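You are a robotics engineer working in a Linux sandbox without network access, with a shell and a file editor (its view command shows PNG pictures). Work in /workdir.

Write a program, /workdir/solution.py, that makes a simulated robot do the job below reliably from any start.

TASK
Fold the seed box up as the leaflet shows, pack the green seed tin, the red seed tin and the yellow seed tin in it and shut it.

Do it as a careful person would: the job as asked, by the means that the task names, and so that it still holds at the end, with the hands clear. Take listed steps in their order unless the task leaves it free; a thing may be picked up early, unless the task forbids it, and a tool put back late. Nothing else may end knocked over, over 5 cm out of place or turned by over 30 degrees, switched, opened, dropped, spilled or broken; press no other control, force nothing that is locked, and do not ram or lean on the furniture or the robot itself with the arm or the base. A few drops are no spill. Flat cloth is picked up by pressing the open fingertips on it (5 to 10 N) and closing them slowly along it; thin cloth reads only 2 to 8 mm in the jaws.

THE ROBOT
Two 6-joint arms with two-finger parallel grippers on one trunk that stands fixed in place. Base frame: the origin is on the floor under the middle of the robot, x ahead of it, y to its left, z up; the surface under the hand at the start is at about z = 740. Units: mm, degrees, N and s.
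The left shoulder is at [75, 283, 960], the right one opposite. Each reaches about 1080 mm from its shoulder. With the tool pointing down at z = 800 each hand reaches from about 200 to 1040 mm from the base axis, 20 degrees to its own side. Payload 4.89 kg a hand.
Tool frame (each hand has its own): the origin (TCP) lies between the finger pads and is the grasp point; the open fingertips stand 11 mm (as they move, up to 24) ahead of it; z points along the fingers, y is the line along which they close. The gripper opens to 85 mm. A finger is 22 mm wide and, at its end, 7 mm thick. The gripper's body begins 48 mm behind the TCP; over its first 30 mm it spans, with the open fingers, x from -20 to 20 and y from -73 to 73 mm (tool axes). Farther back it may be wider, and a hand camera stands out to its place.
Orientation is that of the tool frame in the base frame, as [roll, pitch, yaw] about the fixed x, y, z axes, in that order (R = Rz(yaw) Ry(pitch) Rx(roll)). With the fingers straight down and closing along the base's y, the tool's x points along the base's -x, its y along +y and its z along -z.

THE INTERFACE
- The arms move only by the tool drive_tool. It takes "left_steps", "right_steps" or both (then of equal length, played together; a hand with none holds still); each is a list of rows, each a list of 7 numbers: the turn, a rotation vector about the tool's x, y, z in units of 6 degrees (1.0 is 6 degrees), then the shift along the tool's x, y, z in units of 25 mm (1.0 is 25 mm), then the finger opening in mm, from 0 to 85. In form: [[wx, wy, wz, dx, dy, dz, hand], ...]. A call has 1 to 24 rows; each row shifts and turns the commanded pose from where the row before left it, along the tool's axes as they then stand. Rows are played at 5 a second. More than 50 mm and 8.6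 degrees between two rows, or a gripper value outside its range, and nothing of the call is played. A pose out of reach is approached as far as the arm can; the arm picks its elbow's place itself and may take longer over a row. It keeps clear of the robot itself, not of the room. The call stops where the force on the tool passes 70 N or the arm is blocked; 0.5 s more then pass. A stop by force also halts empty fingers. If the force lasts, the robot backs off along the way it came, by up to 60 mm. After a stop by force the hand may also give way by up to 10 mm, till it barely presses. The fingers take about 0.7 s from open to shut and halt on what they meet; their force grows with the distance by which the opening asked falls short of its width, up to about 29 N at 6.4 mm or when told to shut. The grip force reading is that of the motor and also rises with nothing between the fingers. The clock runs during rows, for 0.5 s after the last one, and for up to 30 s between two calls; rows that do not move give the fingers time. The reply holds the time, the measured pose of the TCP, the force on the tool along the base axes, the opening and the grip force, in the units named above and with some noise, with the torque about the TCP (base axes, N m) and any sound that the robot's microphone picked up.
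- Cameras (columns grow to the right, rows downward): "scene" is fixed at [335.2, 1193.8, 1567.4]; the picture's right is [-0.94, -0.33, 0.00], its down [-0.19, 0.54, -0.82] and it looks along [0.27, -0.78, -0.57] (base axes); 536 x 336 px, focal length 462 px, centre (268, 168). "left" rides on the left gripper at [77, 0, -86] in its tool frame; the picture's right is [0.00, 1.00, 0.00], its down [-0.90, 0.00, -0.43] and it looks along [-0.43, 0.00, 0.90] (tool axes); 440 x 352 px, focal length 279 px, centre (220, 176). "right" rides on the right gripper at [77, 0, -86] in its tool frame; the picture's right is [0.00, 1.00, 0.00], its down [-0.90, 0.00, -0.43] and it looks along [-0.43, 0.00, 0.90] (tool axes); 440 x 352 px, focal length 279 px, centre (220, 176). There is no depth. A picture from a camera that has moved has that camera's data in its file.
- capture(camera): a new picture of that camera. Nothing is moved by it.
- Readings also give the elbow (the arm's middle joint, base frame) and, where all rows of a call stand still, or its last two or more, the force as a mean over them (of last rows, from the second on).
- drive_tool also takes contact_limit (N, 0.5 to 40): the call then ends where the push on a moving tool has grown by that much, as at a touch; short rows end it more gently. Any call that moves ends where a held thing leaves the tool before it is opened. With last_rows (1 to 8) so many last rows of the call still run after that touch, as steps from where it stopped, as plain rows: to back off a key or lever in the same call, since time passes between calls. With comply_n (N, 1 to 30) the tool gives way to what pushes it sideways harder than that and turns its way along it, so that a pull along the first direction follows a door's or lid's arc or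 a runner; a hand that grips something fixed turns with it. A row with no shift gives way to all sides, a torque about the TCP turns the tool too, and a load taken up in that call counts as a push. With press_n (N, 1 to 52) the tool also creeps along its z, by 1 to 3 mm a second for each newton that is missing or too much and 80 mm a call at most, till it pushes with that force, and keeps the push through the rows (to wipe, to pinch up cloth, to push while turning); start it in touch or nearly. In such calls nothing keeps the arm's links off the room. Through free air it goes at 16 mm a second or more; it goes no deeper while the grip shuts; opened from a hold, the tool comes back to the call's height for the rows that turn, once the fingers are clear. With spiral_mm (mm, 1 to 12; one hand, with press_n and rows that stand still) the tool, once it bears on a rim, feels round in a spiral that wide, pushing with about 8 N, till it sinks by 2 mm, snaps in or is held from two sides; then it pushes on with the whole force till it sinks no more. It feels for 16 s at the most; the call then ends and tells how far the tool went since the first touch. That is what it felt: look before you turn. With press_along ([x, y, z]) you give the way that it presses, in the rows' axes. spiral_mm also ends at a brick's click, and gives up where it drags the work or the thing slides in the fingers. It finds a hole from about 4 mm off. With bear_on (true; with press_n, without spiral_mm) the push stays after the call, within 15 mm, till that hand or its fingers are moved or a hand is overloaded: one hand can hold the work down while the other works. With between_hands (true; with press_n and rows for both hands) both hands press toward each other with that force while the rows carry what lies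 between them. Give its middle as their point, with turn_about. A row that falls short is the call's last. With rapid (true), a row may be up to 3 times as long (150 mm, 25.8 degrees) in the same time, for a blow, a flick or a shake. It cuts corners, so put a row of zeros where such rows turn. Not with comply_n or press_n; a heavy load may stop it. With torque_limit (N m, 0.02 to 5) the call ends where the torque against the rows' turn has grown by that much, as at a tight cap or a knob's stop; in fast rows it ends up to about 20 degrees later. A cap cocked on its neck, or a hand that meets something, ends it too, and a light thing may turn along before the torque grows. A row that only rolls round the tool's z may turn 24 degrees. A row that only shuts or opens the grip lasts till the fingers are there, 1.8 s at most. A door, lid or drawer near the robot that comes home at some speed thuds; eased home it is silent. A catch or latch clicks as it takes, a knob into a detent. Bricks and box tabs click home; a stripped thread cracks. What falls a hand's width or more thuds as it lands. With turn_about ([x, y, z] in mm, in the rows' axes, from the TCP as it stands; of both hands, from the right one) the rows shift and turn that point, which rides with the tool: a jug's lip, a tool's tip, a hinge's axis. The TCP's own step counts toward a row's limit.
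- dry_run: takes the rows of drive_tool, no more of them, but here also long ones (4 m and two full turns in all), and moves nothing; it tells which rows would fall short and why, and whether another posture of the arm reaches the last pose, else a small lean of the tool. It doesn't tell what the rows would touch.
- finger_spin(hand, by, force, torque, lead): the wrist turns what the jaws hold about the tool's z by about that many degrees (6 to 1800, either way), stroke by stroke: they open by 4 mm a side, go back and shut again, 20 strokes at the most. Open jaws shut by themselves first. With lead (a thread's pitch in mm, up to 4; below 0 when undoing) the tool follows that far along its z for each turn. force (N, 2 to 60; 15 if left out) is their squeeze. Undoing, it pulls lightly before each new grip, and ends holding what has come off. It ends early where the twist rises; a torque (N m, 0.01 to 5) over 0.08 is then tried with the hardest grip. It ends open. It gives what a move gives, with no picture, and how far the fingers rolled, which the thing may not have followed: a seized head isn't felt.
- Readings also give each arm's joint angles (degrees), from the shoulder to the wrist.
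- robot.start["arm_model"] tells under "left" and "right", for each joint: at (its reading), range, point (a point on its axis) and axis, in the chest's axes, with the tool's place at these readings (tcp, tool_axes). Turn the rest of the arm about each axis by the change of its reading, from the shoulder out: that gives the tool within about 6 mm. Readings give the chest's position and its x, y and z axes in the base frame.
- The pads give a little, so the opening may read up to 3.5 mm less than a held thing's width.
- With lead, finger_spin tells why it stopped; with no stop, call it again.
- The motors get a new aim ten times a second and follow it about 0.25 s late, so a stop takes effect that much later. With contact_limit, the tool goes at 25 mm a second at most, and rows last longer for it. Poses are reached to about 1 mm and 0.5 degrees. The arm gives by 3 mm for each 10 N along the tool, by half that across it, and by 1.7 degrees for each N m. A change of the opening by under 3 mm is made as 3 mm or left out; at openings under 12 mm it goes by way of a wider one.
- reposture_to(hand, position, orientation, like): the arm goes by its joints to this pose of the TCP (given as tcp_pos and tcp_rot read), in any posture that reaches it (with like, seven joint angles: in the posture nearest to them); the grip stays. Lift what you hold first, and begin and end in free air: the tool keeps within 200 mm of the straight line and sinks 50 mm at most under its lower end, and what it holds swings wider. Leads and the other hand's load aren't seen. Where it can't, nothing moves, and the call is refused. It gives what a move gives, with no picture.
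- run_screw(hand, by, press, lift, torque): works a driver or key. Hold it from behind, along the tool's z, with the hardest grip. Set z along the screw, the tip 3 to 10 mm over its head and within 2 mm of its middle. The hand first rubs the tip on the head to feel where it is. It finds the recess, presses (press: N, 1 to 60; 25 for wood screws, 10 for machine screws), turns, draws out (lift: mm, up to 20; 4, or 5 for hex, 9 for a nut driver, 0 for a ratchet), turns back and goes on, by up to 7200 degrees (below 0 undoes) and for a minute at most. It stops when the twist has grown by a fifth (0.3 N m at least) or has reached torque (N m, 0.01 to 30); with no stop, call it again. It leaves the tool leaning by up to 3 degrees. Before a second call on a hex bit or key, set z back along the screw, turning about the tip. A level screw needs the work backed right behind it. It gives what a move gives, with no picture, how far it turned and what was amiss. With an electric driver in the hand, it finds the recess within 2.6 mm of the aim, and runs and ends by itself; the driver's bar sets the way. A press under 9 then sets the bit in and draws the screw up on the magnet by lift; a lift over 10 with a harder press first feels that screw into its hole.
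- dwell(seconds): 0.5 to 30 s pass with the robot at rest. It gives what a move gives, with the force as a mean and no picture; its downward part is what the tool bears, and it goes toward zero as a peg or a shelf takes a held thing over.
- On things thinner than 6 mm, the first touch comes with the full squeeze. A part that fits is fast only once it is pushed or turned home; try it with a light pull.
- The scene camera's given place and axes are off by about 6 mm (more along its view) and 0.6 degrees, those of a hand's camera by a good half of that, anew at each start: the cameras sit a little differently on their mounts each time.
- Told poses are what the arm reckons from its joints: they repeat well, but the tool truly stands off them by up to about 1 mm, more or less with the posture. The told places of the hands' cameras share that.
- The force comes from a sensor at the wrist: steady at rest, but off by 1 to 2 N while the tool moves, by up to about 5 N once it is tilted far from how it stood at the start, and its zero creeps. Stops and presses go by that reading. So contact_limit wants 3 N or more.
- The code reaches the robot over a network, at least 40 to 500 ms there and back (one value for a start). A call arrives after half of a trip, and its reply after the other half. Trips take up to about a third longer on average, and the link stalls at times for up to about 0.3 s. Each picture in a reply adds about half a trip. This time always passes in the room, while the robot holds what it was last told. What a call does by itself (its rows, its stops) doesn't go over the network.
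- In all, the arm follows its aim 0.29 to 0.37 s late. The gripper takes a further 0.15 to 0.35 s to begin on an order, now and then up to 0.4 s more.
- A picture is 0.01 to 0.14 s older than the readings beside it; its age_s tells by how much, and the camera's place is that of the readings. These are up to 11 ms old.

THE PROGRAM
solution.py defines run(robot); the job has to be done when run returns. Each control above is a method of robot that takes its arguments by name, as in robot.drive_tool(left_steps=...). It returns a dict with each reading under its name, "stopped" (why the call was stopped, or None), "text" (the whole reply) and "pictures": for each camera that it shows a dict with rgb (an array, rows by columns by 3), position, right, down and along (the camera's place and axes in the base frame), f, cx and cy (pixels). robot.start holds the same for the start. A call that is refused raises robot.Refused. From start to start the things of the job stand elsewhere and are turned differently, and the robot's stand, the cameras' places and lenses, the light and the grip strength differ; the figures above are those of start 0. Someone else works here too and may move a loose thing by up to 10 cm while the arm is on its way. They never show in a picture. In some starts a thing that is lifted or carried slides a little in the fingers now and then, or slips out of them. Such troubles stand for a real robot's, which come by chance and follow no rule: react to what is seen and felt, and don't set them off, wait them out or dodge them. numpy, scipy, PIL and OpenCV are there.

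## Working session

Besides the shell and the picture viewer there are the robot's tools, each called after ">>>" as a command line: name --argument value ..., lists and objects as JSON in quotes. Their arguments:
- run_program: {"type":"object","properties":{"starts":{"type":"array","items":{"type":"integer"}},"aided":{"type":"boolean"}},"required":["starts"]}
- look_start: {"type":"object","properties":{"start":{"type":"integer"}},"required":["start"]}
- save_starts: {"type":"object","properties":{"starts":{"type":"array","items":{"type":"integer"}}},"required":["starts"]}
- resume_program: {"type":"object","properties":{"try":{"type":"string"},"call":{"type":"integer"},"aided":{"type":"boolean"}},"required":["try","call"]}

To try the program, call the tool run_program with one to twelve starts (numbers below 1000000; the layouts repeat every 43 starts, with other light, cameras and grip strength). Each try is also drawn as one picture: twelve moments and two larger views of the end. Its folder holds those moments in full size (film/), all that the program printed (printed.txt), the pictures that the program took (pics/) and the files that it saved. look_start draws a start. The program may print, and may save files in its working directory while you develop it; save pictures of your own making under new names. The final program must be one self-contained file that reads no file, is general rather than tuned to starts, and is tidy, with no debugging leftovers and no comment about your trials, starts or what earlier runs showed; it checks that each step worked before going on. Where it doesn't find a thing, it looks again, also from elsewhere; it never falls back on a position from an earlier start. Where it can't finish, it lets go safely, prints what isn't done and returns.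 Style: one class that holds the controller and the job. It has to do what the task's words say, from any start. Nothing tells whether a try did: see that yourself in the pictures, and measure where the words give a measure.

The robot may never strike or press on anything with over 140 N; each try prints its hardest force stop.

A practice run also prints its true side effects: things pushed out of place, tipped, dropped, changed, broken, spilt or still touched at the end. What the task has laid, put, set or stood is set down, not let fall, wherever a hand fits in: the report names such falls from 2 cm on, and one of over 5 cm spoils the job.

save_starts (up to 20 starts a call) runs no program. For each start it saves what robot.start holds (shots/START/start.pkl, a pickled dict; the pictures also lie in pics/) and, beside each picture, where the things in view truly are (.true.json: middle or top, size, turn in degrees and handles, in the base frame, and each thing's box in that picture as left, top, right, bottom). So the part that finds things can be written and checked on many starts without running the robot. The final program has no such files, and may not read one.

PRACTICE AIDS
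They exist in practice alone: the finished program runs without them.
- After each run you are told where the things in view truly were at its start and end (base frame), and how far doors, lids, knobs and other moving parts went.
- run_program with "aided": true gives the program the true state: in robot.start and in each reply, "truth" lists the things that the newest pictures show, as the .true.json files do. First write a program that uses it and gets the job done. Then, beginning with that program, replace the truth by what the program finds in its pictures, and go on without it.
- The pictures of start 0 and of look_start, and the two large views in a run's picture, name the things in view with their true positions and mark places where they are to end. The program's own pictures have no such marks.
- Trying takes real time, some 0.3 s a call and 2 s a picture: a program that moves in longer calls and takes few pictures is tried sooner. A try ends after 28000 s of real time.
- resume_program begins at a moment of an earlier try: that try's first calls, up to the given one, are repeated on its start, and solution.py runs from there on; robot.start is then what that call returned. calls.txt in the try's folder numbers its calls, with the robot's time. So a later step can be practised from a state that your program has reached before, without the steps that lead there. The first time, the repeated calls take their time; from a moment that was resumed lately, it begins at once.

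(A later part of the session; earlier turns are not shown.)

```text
truly, parts that move: seed box back wall turns from 90 (shut) to 0 (open) degrees: -0 at the start, -0 to 90.8 on the way, 87.5 at the end; seed box right back ear turns from 90 (shut) to 0 (open) degrees: 0 at the start, -77.2 to 172 on the way, 89.5 at the end; seed box lid turns from 90 (shut) to 0 (open) degrees: 0 at the start, -5.1 to 92.6 on the way, 92.6 at the end; seed box right lid wing turns from 90 (shut) to 0 (open) degrees: 0 at the start, 0 to 171.7 on the way, 94.8 at the end; seed box right side turns from 90 (shut) to 0 (open) degrees: 0 at the start, 0 to 160.5 on the way, 90.2 at the end; seed box left back ear turns from 90 (shut) to 0 (open) degrees: 0 at the start, -76.1 to 172.1 on the way, 89.8 at the end; seed box left lid wing turns from 90 (shut) to 0 (open) degrees: 0 at the start, -0.2 to 167.4 on the way, 89.5 at the end; seed box lid flap turns from 90 (shut) to 0 (open) degrees: 0 at the start, 0 to 111.8 on the way, 87.1 at the end
survey ok: call 3, 2s, real 5s
set_out ok: call 56, 111s, real 158s
fold_sides ok: call 89, 191s, real 314s
fold_ears ok: call 127, 302s, real 540s
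fold_front ok: call 157, 390s, real 722s
fold_back_wall ok: call 170, 424s, real 789s
fold_lid_flaps ok: call 235, 570s, real 1074s
pack ok: call 299, 709s, real 1288s
shut ok: call 325, 765s, real 1402s
The box is folded, packed and shut.
FW=89 IW=89 LFE=90 LLW=90 LS=90 L=93 LF=87 RFE=90 RLW=95 RS=90 WT=90

start 95: the program ran to its end; ended at 779 s after 310 calls; force stops 0; side effects: none; picture: runs/060_start95/film.png
truly, at the start (base frame, mm): seed box middle [815.0, 207.0, 741.0], turned 4.0 degrees; seed tin middle [741.0, -161.0, 749.0], turned -73.0 degrees; seed box inside top [815.0, 209.0, 743.0], turned 4.0 degrees; seed tin middle [911.0, -59.0, 749.0], turned -89.0 degrees; seed tin middle [936.0, -186.0, 749.0], turned 22.0 degrees; seed box left side middle [693.0, 198.0, 741.0], turned to 0.0 degrees (shut 90.0, open 0.0); seed box left back ear middle [685.0, 315.0, 741.0], turned to 0.0 degrees (shut 90.0, open 0.0); seed box left front ear middle [702.0, 81.0, 741.0], turned to -0.0 degrees (shut 90.0, open 0.0); seed box left lid wing middle [687.0, 431.0, 741.0], turned to 0.0 degrees (shut 90.0, open 0.0); seed box back wall middle [807.0, 324.0, 741.0], turned to -0.0 degrees (shut 90.0, open 0.0); seed box front wall middle [824.0, 90.0, 741.0], turned to -0.0 degrees (shut 90.0, open 0.0); seed box wall top middle [826.0, 61.0, 741.0], turned to -0.0 degrees (shut 90.0, open 0.0); seed box inner wall middle [828.0, 33.0, 741.0], turned to -0.0 degrees (shut 90.0, open 0.0); seed box lid middle [799.0, 436.0, 741.0], turned to 0.0 degrees (shut 90.0, open 0.0)
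truly, at the end (base frame, mm): seed box middle [709.0, 148.0, 741.0], turned 2.0 degrees; seed box wall top middle [712.0, 60.0, 793.0], turned to 89.5 degrees (shut 90.0, open 0.0); seed box lid flap middle [712.0, 68.0, 771.0], turned to 87.1 degrees (shut 90.0, open 0.0); seed box lid middle [709.0, 155.0, 792.0], turned to 92.6 degrees (shut 90.0, open 0.0); seed box inner wall middle [712.0, 64.0, 767.0], turned to 89.7 degrees (shut 90.0, open 0.0); seed box front wall middle [713.0, 56.0, 767.0], turned to 89.4 degrees (shut 90.0, open 0.0); seed box left lid wing middle [617.0, 148.0, 772.0], turned to 89.6 degrees (shut 90.0, open 0.0); seed box left side middle [613.0, 145.0, 767.0], turned to 90.1 degrees (shut 90.0, open 0.0); seed box right lid wing middle [799.0, 155.0, 772.0], turned to 95.9 degrees (shut 90.0, open 0.0); seed box right side middle [805.0, 152.0, 767.0], turned to 90.1 degrees (shut 90.0, open 0.0); seed box left back ear middle [638.0, 234.0, 767.0], turned to 89.5 degrees (shut 90.0, open 0.0); seed box back wall middle [706.0, 241.0, 767.0], turned to 87.5 degrees (shut 90.0, open 0.0); seed box right back ear middle [774.0, 239.0, 767.0], turned to 89.5 degrees (shut 90.0, open 0.0)
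truly, parts that move: seed box left side turns from 90 (shut) to 0 (open) degrees: 0 at the start, -0.2 to 160.3 on the way, 90.1 at the end; seed box left back ear turns from 90 (shut) to 0 (open) degrees: 0 at the start, -75.9 to 172.1 on the way, 89.5 at the end; seed box left front ear turns from 90 (shut) to 0 (open) degrees: -0 at the start, -76.5 to 160.6 on the way, 89.6 at the end; seed box left lid wing turns from 90 (shut) to 0 (open) degrees: 0 at the start, -0.3 to 168.5 on the way, 89.6 at the end; seed box back wall turns from 90 (shut) to 0 (open) degrees: -0 at the start, -0 to 90.8 on the way, 87.5 at the end; seed box front wall turns from 90 (shut) to 0 (open) degrees: -0 at the start, -0 to 90.5 on the way, 89.4 at the end; seed box wall top turns from 90 (shut) to 0 (open) degrees: -0 at the start, -0 to 98.1 on the way, 89.5 at the end; seed box inner wall turns from 90 (shut) to 0 (open) degrees: -0 at the start, -1.6 to 109.3 on the way, 89.7 at the end
survey ok: call 3, 2s, real 7s
set_out ok: call 58, 121s, real 184s
fold_sides ok: call 91, 205s, real 353s
fold_ears ok: call 129, 324s, real 596s
fold_front ok: call 159, 417s, real 804s
fold_back_wall ok: call 172, 454s, real 878s
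fold_lid_flaps ok: call 238, 613s, real 1202s
pack ok: call 284, 719s, real 1373s
shut ok: call 310, 778s, real 1502s
The box is folded, packed and shut.
FW=89 IW=90 LFE=90 LLW=90 LS=90 L=93 LF=87 RFE=90 RLW=96 RS=90 WT=90
```

```bash
cd /workdir && ls && wc -l src/*.py && cat tools/build.sh && cat tools/lg.sh tools/lga.sh tools/lgp.sh && ls runs | tail -25
```

```text
bak
exp
pics
runs
shots
solution.py
src
start0
tmp
tools
  101 src/a_head.py
  227 src/b_ctrl.py
  280 src/c_vision.py
  794 src/d_job.py
 1402 total
#!/bin/bash
# build.sh [dev]  -> solution.py
cd /workdir
{ cat src/a_head.py; echo; cat src/b_ctrl.py | sed '1{/^$/d}'; } > /dev/null
cat src/a_head.py src/b_ctrl.py <(echo) src/c_vision.py src/d_job.py > tmp/final.py
cp tmp/final.py solution.py
if [ "$1" = dev ]; then
cat >> solution.py <<EOT


def run(robot):
    import sys
    sys.path.insert(0, "/workdir/tools")
    import hook
    hook.run(SeedBoxJob, robot, globals(), ${2:-})
EOT
fi
python3 -c "import ast;ast.parse(open('/workdir/solution.py').read())"
#!/bin/bash
# lg.sh run from to [extra-filter]
awk "/^## .* $2/,/^## .* $3/" /workdir/runs/$1/log.txt | sed 's/|[lr] F([^)]*) //; s/>> .stopped in row \([0-9]*\)[^:]*: \(.\{14\}\).*\]/STOP\1 \2/; s/<fold_front//; s/<fold_ears//; s/ real [0-9]*s//' | grep -v "CAP\|travel<\|tin .*whole${4:+\\|$4}" | cut -c1-170
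#!/bin/bash
cat /workdir/runs/$1/log.txt | sed 's/|[lr] F([^)]*) //; s/>> .stopped in row \([0-9]*\)[^:]*: \(.\{14\}\).*\]/STOP\1 \2/; s/<fold_[a-z_]*//' | grep -v "CAP\|travel<\|tin .*whole" | cut -c1-170
#!/bin/bash
sed '/^## .* shut_lid/,$d' /workdir/runs/$1/log.txt | sed 's/|[lr] F([^)]*) //; s/>> .stopped in row \([0-9]*\)[^:]*: \(.\{14\}\).*\]/STOP\1 \2/; s/<pack_next//' | grep -v "CAP\|travel<\|fit (\|== pack\|release\|go<\|<module" | cut -c1-190 | uniq
054_start47
055_start47
056_start50
057_start50
058_start50
059_start43
059_start45
059_start47
059_start49
059_start51
059_start52
059_start54
059_start55
060_start57
060_start59
060_start86
060_start87
060_start88
060_start89
060_start90
060_start91
060_start92
060_start93
060_start94
060_start95
```

```bash
cd /workdir && cat src/a_head.py src/b_ctrl.py
```

```text
"""Folds the seed box, packs the three seed tins into it and shuts it.

Box frame: origin under the middle of the box's floor, u away from the robot, v toward the lid,
z up from the bench. Units are mm, degrees, N and s.
"""
import re
from contextlib import suppress
from types import SimpleNamespace

import cv2
import numpy as np
from scipy.optimize import least_squares
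from scipy.spatial.transform import Rotation


def vec(*values):
    return np.array(values, float)


def unit(v):
    return np.asarray(v, float) / np.linalg.norm(v)


def sin(angle):
    return np.sin(np.radians(angle))


def cos(angle):
    return np.cos(np.radians(angle))


def wrap(angle, period=360):
    return (angle + period / 2) % period - period / 2


def about(axis, angle):
    return Rotation.from_rotvec(np.radians(angle) * np.asarray(axis, float)).as_matrix()


def heading(angle):
    """Direction in the box's v-z plane, counted from v toward z."""
    return vec(0, cos(angle), sin(angle))


U, V, Z = np.eye(3)


def down(lean=0, yaw=0, tilt=0):
    """Tool pointing down, turned by yaw, its wrist leant toward -v by lean and toward -u by tilt."""
    return about(U, lean) @ about(V, -tilt) @ about(Z, yaw) @ np.diag([-1.0, 1.0, -1.0])


def other(hand):
    return "left" if hand == "right" else "right"


def mirrored(half):
    return half + [(-u, v) for u, v in reversed(half)]


def blank_panels():
    """Name: (parent, a point of its crease, direction away from the crease, outline when flat)."""
    panels = {
        "floor": (None, (0, 0), (0, 0), mirrored([(96.5, -91.6), (96.5, 91.4)])),
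        "front wall": ("floor", (0, -91.6), (0, -1), mirrored([(97, -91.6), (97, -142.5)])),
        "wall top": ("front wall", (0, -142.5), (0, -1), mirrored([(95, -142.5), (95, -149.5)])),
        "inner wall": ("wall top", (0, -149.5), (0, -1), mirrored(
            [(95, -149.5), (92.3, -200.2), (72, -200.2), (70, -203.2), (37, -203.2), (35, -200.2)])),
        "back wall": ("floor", (0, 91.4), (0, 1), mirrored([(97, 91.4), (97, 142.4)])),
        "lid": ("back wall", (0, 142.4), (0, 1), mirrored([(93.5, 142.4), (93.5, 315.6)])),
        "flap": ("lid", (0, 315.6), (0, 1), mirrored([(88.5, 315.6), (76.3, 359.6)])),
    }
    side = [(96.5, -88.3), (149, -88.3), (149, 88.3), (96.5, 88.3)]
    ear = [(99.5, 88.3), (147.2, 88.3), (147.2, 127.6), (136.5, 149.3), (99.5, 149.5)]
    wing = [(92, 146), (108.9, 154.8), (122.1, 170.5), (136, 195.2), (136, 293.6), (92, 311)]
    for flank, su in FLANKS.items():
        panels[f"{flank} side"] = ("floor", (su * 96.5, 0), (su, 0), [(su * u, v) for u, v in side])
        panels[f"{flank} wing"] = ("lid", (su * 92, 230), (su, 0), [(su * u, v) for u, v in wing])
        for end, sv in (("front", -1), ("back", 1)):
            panels[f"{flank} {end} ear"] = (
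                f"{flank} side", (su * 122, sv * 88.3), (0, sv), [(su * u, sv * v) for u, v in ear])
    return panels


HANDS = ("left", "right")
FLANKS = {"near": -1, "far": 1}
PANELS = blank_panels()
CARD = 3.0
CARD_WARMTH = 0.26
EDGE_BLEED = 0.5
TIN = vec(84, 54, 19)
COLOURS = ("green", "red", "yellow")
SLOTS = {"green": (0, 48, 0), "red": (38, -27, 90), "yellow": (-38, -27, 90)}
LOCKED = {"front wall": 90, "wall top": 82, "inner wall": 98, "near side": 89.5, "far side": 89.5,
          "near front ear": 90, "far front ear": 90}
FRONT_CREASE = vec(0, -91.6, CARD / 2)
BACK_CREASE = vec(0, 91.4, CARD / 2)
SETBACK = 110
# Ways to hold the box down: the hand, its spot (u, v), lean and force, and the v that the other hand looks from.
HOLDS = {"sides": ("right", (0, -25), 30, 42, 110), "front": ("left", (0, 40), -25, 35, -130),
         "lid": ("right", (0, 185), 30, 42, 320), "back": ("right", (30, 30), 33, 30, 260)}


class SeedBoxJob:
    """Controller for both arms, the vision that finds box and tins, and the job's steps."""

    class Failed(Exception):
        """A step could not be completed."""

    class Blocked(Failed):
        """A move was stopped by force or fell short."""

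    def __init__(self, robot):
        self.robot = robot
        self.now = robot.start
        chest = np.array(robot.start["chest position"], float)
        self.shoulders = {h: chest + robot.start["arm_model"][h]["point"][0] for h in HANDS}
        self.height_errors = dict.fromkeys(HANDS, 0.0)
        self.aims = {h: (*self.measured(h), 85.0) for h in HANDS}
        self.pressing = {}
        self.hold = None
        self.mounts = {h: np.zeros(6) for h in HANDS}
        self.bench_colour = {}
        self.bench = 740.0
        self.bench_front = self.bench_end = None
        self.box = self.station = None
        self.folds = dict.fromkeys(PANELS, 0.0)
        self.tins = {}
        self.fallen = set()
        self.unsettled = set()
        self.packed = set()
        self.clicks = 0

    # ---------------------------------------------------------------- readings and arm geometry

    def call(self, control, **arguments):
        reply = getattr(self.robot, control)(**arguments)
        self.now = {**self.now, **reply}
        self.clicks += reply["text"].partition("heard:")[2].count("click")
        return reply

    def measured(self, hand):
        turn = Rotation.from_euler("xyz", self.now[f"{hand}_tcp_rot"], degrees=True).as_matrix()
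        return self.now[f"{hand}_tcp_pos"] - self.height_errors[hand] * Z, turn

    def opening(self, hand):
        return self.now[f"{hand}_grip_width"]

    @staticmethod
    def finger_spread(opening):
        return 37 - (85.4 - opening) / 2

    def tip_length(self, opening):
        """How far the fingertips stand ahead of the TCP; their links swing them forward as they shut."""
        return np.sqrt(57.5 ** 2 - self.finger_spread(opening) ** 2) - 32.6

    def arm_joints(self, hand, tcp, turn):
        """The arm's joints from the wrist inward, and how much further it could stretch."""
        side = 1 if hand == "left" else -1
        shoulder = self.shoulders[hand]
        wrist = tcp - 242 * turn[:, 2]
        dx, dy = (wrist - shoulder)[:2]
        azimuth = np.arctan2(dy, dx) + side * np.arcsin(min(1, 134 / np.hypot(dx, dy)))
        ahead, across = vec(np.cos(azimuth), np.sin(azimuth), 0), vec(-np.sin(azimuth), np.cos(azimuth), 0)
        knuckle = wrist - 100 * unit(np.cross(turn[:, 2], across))
        out, up = (knuckle - shoulder) @ ahead, knuckle[2] - shoulder[2]
        stretch = np.hypot(out, up)
        pitch = np.arctan2(up, out) + np.arccos(min(1, (425 ** 2 + stretch ** 2 - 392 ** 2) / (850 * stretch)))
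        elbow = shoulder + 425 * (np.cos(pitch) * ahead + np.sin(pitch) * Z)
        return [wrist, knuckle, knuckle + side * 127 * across, elbow], 817 - stretch

    def spare_reach(self, hand, pose):
        return self.arm_joints(hand, *pose[:2])[1]

    def robot_balls(self, hand, with_arm):
        """Balls (x, y, z, radius) that cover a gripper and, if asked, its arm."""
        def rod(start, end, radius):
            count = int(np.linalg.norm(end - start) / (0.7 * radius)) + 2
            return [np.append(point, radius) for point in np.linspace(start, end, count)]

        opening = self.opening(hand)
        tip, spread, swing = self.tip_length(opening), self.finger_spread(opening), 46 * (85 - opening) / 85
        balls = []
        for s in (1, -1):
            inner, outer = vec(0, s * (13.2 + spread), tip - 44.5), vec(0, s * (31.2 + spread), tip - 51)
            crank = vec(0, s * (30.6 + 31.7 * cos(swing - 7)), -83 + 31.7 * sin(swing - 7))
            for x in (-7 * U, 7 * U):
                pad = x + vec(0, s * (opening / 2 + 4), tip)
                balls += rod(pad - 4 * Z, pad - 37 * Z, 5) + rod(inner + x, outer + x, 8)
                balls += rod(outer + x, crank + x, 8) + rod(inner + 2 * x, vec(0, s * 13.2, -77) + 2 * x, 7)
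            balls += rod(vec(0, s * (opening / 2 + 7), tip - 11), inner, 7)
        if with_arm:
            balls += rod(-95 * Z, -200 * Z, 42) + [vec(-38, 0, -96, 26), vec(83, 0, -98, 25), vec(55, 0, -115, 15)]
        tcp, turn = self.measured(hand)
        balls = [np.append(turn @ ball[:3] + tcp, ball[3]) for ball in balls]
        if with_arm:
            joints = [tcp - 200 * turn[:, 2]] + self.arm_joints(hand, tcp, turn)[0]
            for start, end in zip(joints, joints[1:]):
                balls += rod(start, end, 52)
        return np.array(balls)

    # ---------------------------------------------------------------- moving

    def world(self, point):
        return vec(*self.box[:2], self.bench) + about(Z, self.box[2]) @ np.asarray(point, float)

    def local(self, point):
        return about(Z, -self.box[2]) @ (point - self.world((0, 0, 0)))

    def base_pose(self, point, turn, opening=0, touch=(0, 0), span=None):
        """Tool pose that puts the spot touch (tool x, y) of the fingertips, opened to span, on a point."""
        tip = vec(*touch, self.tip_length(opening if span is None else span))
        return point - turn @ tip, turn, opening

    def pose(self, point, turn, opening=0, touch=(0, 0), span=None):
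        """Like base_pose, with point and turn given in the box frame."""
        return self.base_pose(self.world(point), about(Z, self.box[2]) @ turn, opening, touch, span)

    def fingertip(self, hand, touch=(0, 0)):
        tcp, turn = self.measured(hand)
        return self.local(tcp + turn @ vec(*touch, self.tip_length(self.opening(hand))))

    def shifted(self, hand, shift, opening=None):
        tcp, turn, aimed = self.aims[hand]
        return tcp + shift, turn, aimed if opening is None else opening

    def anchor(self, hand):
        """Takes the measured pose for the commanded one, as holds in free air and after a stop."""
        self.aims[hand] = (*self.measured(hand), self.aims[hand][2])

    def interpolate(self, paths, step):
        """Splits the hands' paths into equally many poses, each within one row of the one before."""
        previous, poses = dict(self.aims), {hand: [] for hand in paths}
        for goals in zip(*paths.values()):
            turns = [Rotation.from_matrix(previous[h][1].T @ g[1]).as_rotvec(True) for h, g in zip(paths, goals)]
            count = int(np.ceil(max(1, *(np.linalg.norm(t) / 8 for t in turns), *(
                np.linalg.norm(g[0] - previous[h][0]) / step for h, g in zip(paths, goals))) - 1e-6))
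            for hand, goal, turn in zip(paths, goals, turns):
                tcp, start, _ = previous[hand]
                poses[hand] += [(tcp + (goal[0] - tcp) * k / count, start @ about(turn, k / count), goal[2])
                                for k in range(1, count + 1)]
                previous[hand] = goal
        return poses

    def rows(self, hand, poses):
        rows = []
        for tcp, turn, opening in poses:
            from_tcp, from_turn, _ = self.aims[hand]
            rows.append([*(Rotation.from_matrix(from_turn.T @ turn).as_rotvec(True) / 6).tolist(),
                         *(from_turn.T @ (tcp - from_tcp) / 25).tolist(), float(opening)])
            self.aims[hand] = (tcp, turn, opening)
        return rows

    def drive(self, paths, step=40, carrying=False, **options):
        """Plays the hands' paths together. Tells whether they ran out, not ended by a touch or a slip."""
        poses = self.interpolate(paths, step)
        while any(poses.values()):
            steps = {f"{hand}_steps": self.rows(hand, path[:24]) for hand, path in poses.items()}
            reply = self.call("drive_tool", **steps, **options)
            stop = reply["stopped"] or ""
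            if not stop and "as far as the arm can" not in reply["text"]:
                poses = {hand: path[24:] for hand, path in poses.items()}
                continue
            row = re.search(r"stopped in row (\d+)", reply["text"])
            done = int(row.group(1)) if row else 1
            for hand, path in poses.items():
                self.aims[hand] = (*self.measured(hand), path[min(done, len(path)) - 1][2])
            if "left the tool" in stop and not carrying:
                poses = self.interpolate({hand: path[done - 1:] for hand, path in poses.items()}, step)
            elif "left the tool" in stop or (stop and "contact_limit" in options):
                return False
            else:
                if stop:
                    self.pressing.clear()
                    for hand in HANDS:
                        self.anchor(hand)
                raise self.Blocked(stop or "a pose was out of reach")
        return True

    def go(self, hand, *path, **options):
        return self.drive({hand: path}, **options)

    def travel(self, hand, goal, height=85):
        """Up to a safe height, across and down to a pose in free air."""
        def raised(pose):
            tip = pose[0] + pose[1][:, 2] * self.tip_length(pose[2])
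            return pose[0] + Z * max(0, self.bench + height - tip[2]), *pose[1:]

        if hand == "left" and self.folds["back wall"] > 15:
            height = 270
        self.release(hand)
        path = []
        for pose in (raised(self.aims[hand]), raised(goal), goal):
            last = path[-1] if path else self.aims[hand]
            if np.linalg.norm(pose[0] - last[0]) > 1 or abs(pose[1] - last[1]).max() > 0.01 or pose[2] != last[2]:
                path.append(pose)
        if path:
            self.go(hand, *path, goal)
            self.anchor(hand)

    def press(self, hand, path, force, direction, **options):
        """Follows a path while pushing along a direction of the base frame with that force."""
        along = self.aims[hand][1].T @ direction
        self.go(hand, *path, press_n=force, press_along=along.tolist(), **options)
        load = max(0, -direction @ self.now[f"{hand}_contact_force"])
        give = load * (0.28 + 0.25 * abs(direction[2]))
        creep = (self.measured(hand)[0] - self.aims[hand][0]) @ direction + give
        self.aims[hand] = self.shifted(hand, direction * creep)
        return load

    def downward(self, hand):
        """The way to press so that the arm, which gives outward as it gives upward, pushes straight down."""
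        outward = unit((self.aims[hand][0] - self.shoulders[hand]) * (1, 1, 0))
        return -unit(Z + 0.2 * outward)

    def bear_down(self, hand, force, rows=6):
        """Presses down from just above a surface, and keeps pressing until the hand is released."""
        direction = self.downward(hand)
        load = self.press(hand, [self.shifted(hand, 2 * direction)] * rows, force, direction, bear_on=True)
        self.pressing[hand] = direction * (0.6 * force + 8)
        return load > 0.6 * force

    def release(self, hand):
        if hand in self.pressing:
            back = -self.pressing.pop(hand)
            self.go(hand, self.shifted(hand, back), self.shifted(hand, back + 6 * Z), step=8)
            self.anchor(hand)
```

```bash
cd /workdir && cat src/c_vision.py
```

```text
    # ---------------------------------------------------------------- pictures

    def snap(self, hand):
        """A hand camera's picture as colours relative to the bench, with the robot masked out."""
        picture = self.call("capture", camera=hand)["pictures"][hand]
        logs = np.log(cv2.GaussianBlur(picture["rgb"].astype(np.float32), (0, 0), 0.8) + 4)
        red, green, blue = logs.transpose(2, 0, 1)
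        view = SimpleNamespace(
            hand=hand, origin=picture["position"] - self.height_errors[hand] * Z, f=picture["f"],
            axes=np.column_stack([picture[k] for k in ("right", "down", "along")]),
            centre=vec(picture["cx"], picture["cy"]) - 0.5,
            warm=red - blue, tint=green - (red + blue) / 2, light=logs.mean(axis=2))
        view.rough = np.sqrt((cv2.blur(view.light ** 2, (5, 5)) - cv2.blur(view.light, (5, 5)) ** 2).clip(0))
        covered = np.zeros(red.shape, np.uint8)
        for name in HANDS:
            balls = self.robot_balls(name, with_arm=name != hand)
            pixels, depths = self.project(view, balls[:, :3])
            for pixel, depth, radius in zip(pixels, depths, balls[:, 3]):
                if depth > radius + 10:
                    size = view.f * (radius + (2 if name == hand else 6)) / np.sqrt(depth ** 2 - radius ** 2)
                    cv2.circle(covered, tuple(int(c) for c in pixel), int(size) + 1, 1, -1)
        dark = view.light < np.percentile(view.light, 80) - 1.1
        view.clear = (covered == 0) & (cv2.dilate(dark.astype(np.uint8), np.ones((3, 3))) == 0)
        if hand not in self.bench_colour:
            self.bench_colour[hand] = self.palest_colour(view)
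        view.warm -= self.bench_colour[hand][0]
        view.tint -= self.bench_colour[hand][1]
        view.clear_card = view.clear & (abs(view.tint - 0.15 * np.maximum(view.warm, 0)) < 0.12)
        return view

    @staticmethod
    def palest_colour(view):
        """The bench's colour: the strongest of the colours that are cooler than card and straw."""
        warm, tint = view.warm[view.clear], view.tint[view.clear]
        levels = np.percentile(warm, 8) + np.arange(-0.02, 0.15, 0.01)
        level = max(levels, key=lambda x: np.count_nonzero(abs(warm - x) < 0.03))
        near = abs(warm - level) < 0.05
        return float(np.median(warm[near])), float(np.median(tint[near]))

    def camera(self, view, mount=None):
        mount = self.mounts[view.hand] if mount is None else mount
        return view.origin + view.axes @ mount[:3], view.axes @ about(mount[3:], 1)

    def project(self, view, points, mount=None):
        origin, axes = self.camera(view, mount)
        local = (points - origin) @ axes
        return view.centre + view.f * local[..., :2] / np.maximum(local[..., 2:], 1), local[..., 2]

    def unproject(self, view, pixels, height):
        origin, axes = self.camera(view)
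        rays = np.concatenate([(pixels - view.centre) / view.f, np.ones_like(pixels[..., :1])], -1) @ axes.T
        return origin + rays * (self.bench + height - origin[2]) / np.minimum(rays[..., 2:], -0.05)

    @staticmethod
    def sample(picture, pixels):
        pixels = pixels.astype(np.float32)
        return cv2.remap(picture.astype(np.float32, copy=False), pixels[..., 0], pixels[..., 1], cv2.INTER_LINEAR)

    @staticmethod
    def cardness(view):
        """1 where the picture shows card, -1 where it shows the bench, 0 where it doesn't tell."""
        return np.clip(3 * (2 * view.warm / CARD_WARMTH - 1), -1, 1) * view.clear_card

    def plan_view(self, view, picture, corner, shape, cell):
        """A picture laid flat on the bench: rows run along the base's x, columns along its y."""
        rows, columns = np.indices(shape)
        points = np.dstack([corner[0] + cell * rows, corner[1] + cell * columns, np.full(shape, self.bench)])
        return self.sample(picture, self.project(view, points)[0])

    def on_bench(self, points, margin):
        return (points[..., 0] > self.bench_front + margin) & (points[..., 1] > self.bench_end + margin)

    def bench_border(self, views, corner, size, axis):
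        """Where, along the base's x or y, the ground gives way to the bench's grey in a patch; else None."""
        plans = [self.plan_view(v, -self.cardness(v), corner, np.array(size) // 2, 2) for v in views]
        grey = cv2.blur(np.moveaxis(np.clip(sum(plans), -1, 1), axis, 0).astype(np.float32), (1, 7))
        rise = np.minimum(grey[8:], -grey[:-8]).clip(0).sum(axis=1)
        return corner[axis] + 2 * int(rise.argmax()) + 7 if rise.max() > (60, 30)[axis] else None

    def find_bench(self, views):
        """Finds the bench's front edge and its right-hand end."""
        self.bench_front = self.bench_border(views, (330, -760), (600, 1360), 0)
        self.bench_end = self.bench_front and self.bench_border(views, (self.bench_front + 10, -760), (250, 600), 1)
        return self.bench_end is not None

    # ---------------------------------------------------------------- finding the box

    def place_panels(self, box, folds):
        """Each panel's turn and shift from its flat outline into the base frame."""
        placed = {"floor": (about(Z, box[2]), vec(box[0], box[1], self.bench))}
        for name, (parent, crease, outward, _) in PANELS.items():
            if parent:
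                turn, shift = placed[parent]
                pivot = vec(*crease, CARD / 2)
                fold = about((outward[1], -outward[0], 0), folds[name])
                placed[name] = (turn @ fold, turn @ (pivot - fold @ pivot) + shift)
        return placed

    def silhouette(self, placed, to_pixels, shape):
        mask = np.zeros(shape, np.uint8)
        for name, (turn, shift) in placed.items():
            corners = np.array([(u, v, z) for u, v in PANELS[name][3] for z in (0, CARD)]) @ turn.T + shift
            hull = cv2.convexHull(np.round(to_pixels(corners).clip(-9000, 9000) * 8).astype(np.int32))
            cv2.fillConvexPoly(mask, hull, 1, shift=3)
        return mask

    def seen_outline(self, view, placed, mount=None, zoom=1):
        shape = zoom * np.array(view.warm.shape)
        return self.silhouette(placed, lambda points: zoom * self.project(view, points, mount)[0], shape)

    def search_box(self, views, turns, reach):
        """Coarse pose of the box: its outline is slid and turned over the pictures laid flat."""
        cell, half = 4, 105
        span = half + int(reach / cell)
        corner = self.box[:2] - cell * span
        rows, columns = np.indices((2 * span + 1,) * 2)
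        inside = self.on_bench(np.dstack([corner[0] + cell * rows, corner[1] + cell * columns]), 4)
        plans = [self.plan_view(v, self.cardness(v), corner, inside.shape, cell) * inside for v in views]
        best = (-np.inf, self.box)
        for turn in turns:
            placed = self.place_panels(self.box + turn * Z, self.folds)
            score = 0
            for view, plan in zip(views, plans):
                def flat(points):
                    cast = self.unproject(view, self.project(view, points)[0], 0)
                    cast = np.where(points[:, 2:] < self.bench + 2 * CARD, points, cast)
                    return ((cast[:, :2] - self.box[:2]) / cell + half)[:, ::-1]
                mask = self.silhouette(placed, flat, (2 * half + 1,) * 2)
                pattern = 2.0 * mask - cv2.dilate(mask, np.ones((13, 13)))
                score = score + cv2.matchTemplate(plan, pattern.astype(np.float32), cv2.TM_CCORR)
            if score.max() > best[0]:
                spot = np.unravel_index(score.argmax(), score.shape)
                best = (score.max(), vec(*(corner + cell * (np.array(spot) + half)), self.box[2] + turn))
        return best[1]

    def trace_edges(self, view, placed, reach, mount=None):
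        """Looks across the model's outline, up to reach pixels, for the step from card to bench."""
        mask = self.seen_outline(view, placed, mount, zoom=4)
        names, spots, pixels, normals = [], [], [], []
        for name, (turn, shift) in placed.items():
            outline = np.array([(u, v, 0) for u, v in PANELS[name][3]], float)
            for start, end in zip(outline, np.roll(outline, -1, axis=0)):
                count = int(np.linalg.norm(end - start) / 5)
                if count < 3:
                    continue
                line = np.linspace(start, end, count + 1)[1:-1]
                faces = np.stack([line, line + CARD * Z])
                seen = self.project(view, faces @ turn.T + shift, mount)[0]
                run = seen[0, -1] - seen[0, 0]
                if np.linalg.norm(run) < count - 2:
                    continue
                for normal in (unit((run[1], -run[0])), unit((-run[1], run[0]))):
                    outer = int((seen[1] - seen[0]).mean(axis=0) @ normal > 0)
                    names += [name] * len(line)
                    spots.append(faces[outer])
                    pixels.append(seen[outer])
                    normals.append(np.tile(normal, (len(line), 1)))
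        names, spots, pixels, normals = np.array(names), np.vstack(spots), np.vstack(pixels), np.vstack(normals)
        probes = pixels[:, None] + normals[:, None] * vec(-4, 0, 0.6, 2.5, 4, 7)[:, None]
        keep = self.sample(mask, 4 * probes[:, 2:]).max(axis=1) < 0.5
        keep &= self.sample(view.clear_card, probes).min(axis=1) > 0.99
        keep &= self.on_bench(self.unproject(view, probes[:, -1], 0), 4)
        if not keep.any():
            return None
        names, spots, pixels, normals = names[keep], spots[keep], pixels[keep], normals[keep]
        offsets = np.arange(-reach - 4, reach + 4.1, 0.5)
        rays = pixels[:, None] + normals[:, None] * offsets[:, None]
        warm = self.sample(view.warm, rays)
        blocked = 1 - self.sample(view.clear_card, rays)
        level = cv2.blur(warm, (5, 1))
        inner, outer = level[:, 2:-14], level[:, 14:-2]
        slope = warm[:, 6:-10] - warm[:, 10:-6]
        valid = (inner - outer > 0.12) & (outer < 0.7 * CARD_WARMTH) & (cv2.blur(blocked, (17, 1))[:, 8:-8] < 0.01)
        score = np.where(valid, slope * (1 - 0.3 * abs(offsets[8:-8]) / reach), 0)
        peak = score.argmax(axis=1)[:, None]
        window = peak + 8 + np.arange(-4, 5)
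        weight = np.take_along_axis(-np.gradient(warm, axis=1), window, axis=1).clip(1e-4) ** 2
        offset = (weight * offsets[window]).sum(axis=1) / weight.sum(axis=1) + EDGE_BLEED
        found = score.max(axis=1) > 0.04
        return SimpleNamespace(view=view, tried=len(found), names=names[found], spots=spots[found],
                               normals=normals[found], pixels=(pixels + normals * offset[:, None])[found])

    def fit_box(self, views, box, hinges=None, mounts=(), reaches=(12, 6, 3), traces=None):
        """Fits the box's pose, hinges (name: how far it may be off) and cameras' mounts to the outline seen.

        The outline is traced anew for each reach; traces that are given serve for the first."""
        hinges = hinges or {}
        first = np.concatenate([box, [self.folds[h] for h in hinges]] + [np.zeros(6)] * len(mounts))
        spread = np.concatenate([[20, 20, 6] if mounts else [1.5, 1.5, 0.6], list(hinges.values())]
                                + [[5] * 3 + [0.5] * 3] * len(mounts))

        def unpack(x):
            folds = {**self.folds, **dict(zip(hinges, x[3:]))}
            return folds, {**self.mounts, **dict(zip(mounts, x[3 + len(hinges):].reshape(-1, 6)))}

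        def misses(x, traces):
            folds, cameras = unpack(x)
            placed = self.place_panels(x[:3], folds)
            result = []
            for trace in traces:
                points = np.empty_like(trace.spots)
                for name, (turn, shift) in placed.items():
                    part = trace.names == name
                    points[part] = trace.spots[part] @ turn.T + shift
                pixels = self.project(trace.view, points, cameras[trace.view.hand])[0]
                result.append(((pixels - trace.pixels) * trace.normals).sum(axis=1))
            return np.concatenate(result + [(x - first) / spread])

        x = first
        for index, reach in enumerate(reaches):
            folds, cameras = unpack(x)
            if index or not traces:
                placed = self.place_panels(x[:3], folds)
                traces = [t for t in (self.trace_edges(v, placed, reach, cameras[v.hand]) for v in views) if t]
            x = least_squares(misses, x, args=(traces,), bounds=(first - 45, first + 45), loss="cauchy",
                              f_scale=reach / 4, x_scale=spread, max_nfev=20).x
        matched = int(np.count_nonzero(abs(misses(x, traces)[:-len(x)]) < 1.5))
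        share = matched / max(1, sum(t.tried for t in traces))
        folds, cameras = unpack(x)
        return SimpleNamespace(box=x[:3], folds=folds, mounts=cameras, traces=traces, matched=matched, share=share,
                               good=matched >= 35 and share > 0.6)

    def agreement(self, view, box, folds):
        """How many more pixels of card than of bench, or of the rough ground beyond it, the box would cover."""
        rows, columns = np.indices(view.warm.shape)
        ground = self.unproject(view, np.dstack([columns, rows]).astype(float), 0)
        smoothness = np.clip(2 - cv2.erode(view.rough, np.ones((5, 5))) / 0.012, -1, 1)
        cardness = self.cardness(view)
        evidence = np.where(self.on_bench(ground, 6), cardness, 0.5 * np.minimum(smoothness, cardness) * view.clear)
        return (evidence * self.seen_outline(view, self.place_panels(box, folds))).sum()

    def likeliest(self, view, options):
        """The folds among options that explain the picture best; on a tie, the earliest."""
        if len(options) == 1:
            return options[0]
        scores = np.array([self.agreement(view, self.box, {**self.folds, **option}) for option in options])
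        return options[int(np.argmax(scores > scores.max() - 120))]

    def ear_angle(self, view, name):
        """The angle at which an ear's fluted top edge shows against the box's floor; 0 if it doesn't."""
        _, root, bend, end, _ = (vec(u, v, CARD / 2) for u, v in PANELS[name][3])
        rim = np.vstack([np.linspace(root, bend, 14)[2:], np.linspace(bend, end, 6)[1:-1]])
        contrasts = {0: 0.04}
        for angle in range(45, 126, 2):
            turn, shift = self.place_panels(self.box, {**self.folds, name: angle})[name]
            pixels = self.project(view, rim @ turn.T + shift)[0]
            contrasts[angle] = np.percentile(self.sample(view.rough, pixels[None]), 10)
        return max(contrasts, key=contrasts.get)

    # ---------------------------------------------------------------- finding the tins

    def tin_shapes(self, view, mask, colour):
        """Middle and turn of each patch of the mask that could be a tin; whole tells that all of its face shows."""
        mask = mask & (view.light > np.percentile(view.light, 80) - 1.5)
        mask = cv2.morphologyEx(mask.astype(np.uint8), cv2.MORPH_OPEN, np.ones((3, 3)))
        count, labels = cv2.connectedComponents(cv2.dilate(mask, np.ones((7, 7))))
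        for label in range(1, count):
            pixels = np.argwhere((labels == label) & (mask > 0))[:, ::-1].astype(np.float32)
            if len(pixels) < 40:
                continue
            hull = cv2.convexHull(pixels)[:, 0].astype(float)
            flat = self.unproject(view, hull, TIN[2] - 2)[:, :2].astype(np.float32)
            middle, sides, turn = cv2.minAreaRect(flat)
            size = vec(max(sides), min(sides))
            if self.on_bench(np.array(middle), 0) and 35 < size[0] < 115 and size[1] < 80:
                yield SimpleNamespace(colour=colour, at=np.array(middle), size=size,
                                      turn=wrap(turn + 90 * (sides[1] > sides[0]), 180),
                                      whole=bool((abs(size - TIN[:2]) < (7, 8)).all()))

    def find_tin(self, view, colour):
        """The tin with a lid of that colour; one that has fallen may also show its bare bottom."""
        warm, tint = view.warm, view.tint
        paint = {"green": (tint > 0.2) & (warm < 0.15),
                 "red": (tint < -0.15) & (warm > 0.3),
                 "yellow": (tint > 0.19) & (warm > 0.6) & (view.light > np.median(view.light) - 0.45)}[colour]
        shapes = list(self.tin_shapes(view, paint, colour))
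        if colour in self.fallen:
            shapes += [bare for bare in self.tin_shapes(view, (warm < -0.09) & view.clear, colour) if bare.whole
                       and all(np.linalg.norm(bare.at - at) > 30 for at, *_ in self.neighbours(bare))]
        return min(shapes, key=lambda shape: abs(shape.size - TIN[:2]).sum(), default=None)
```

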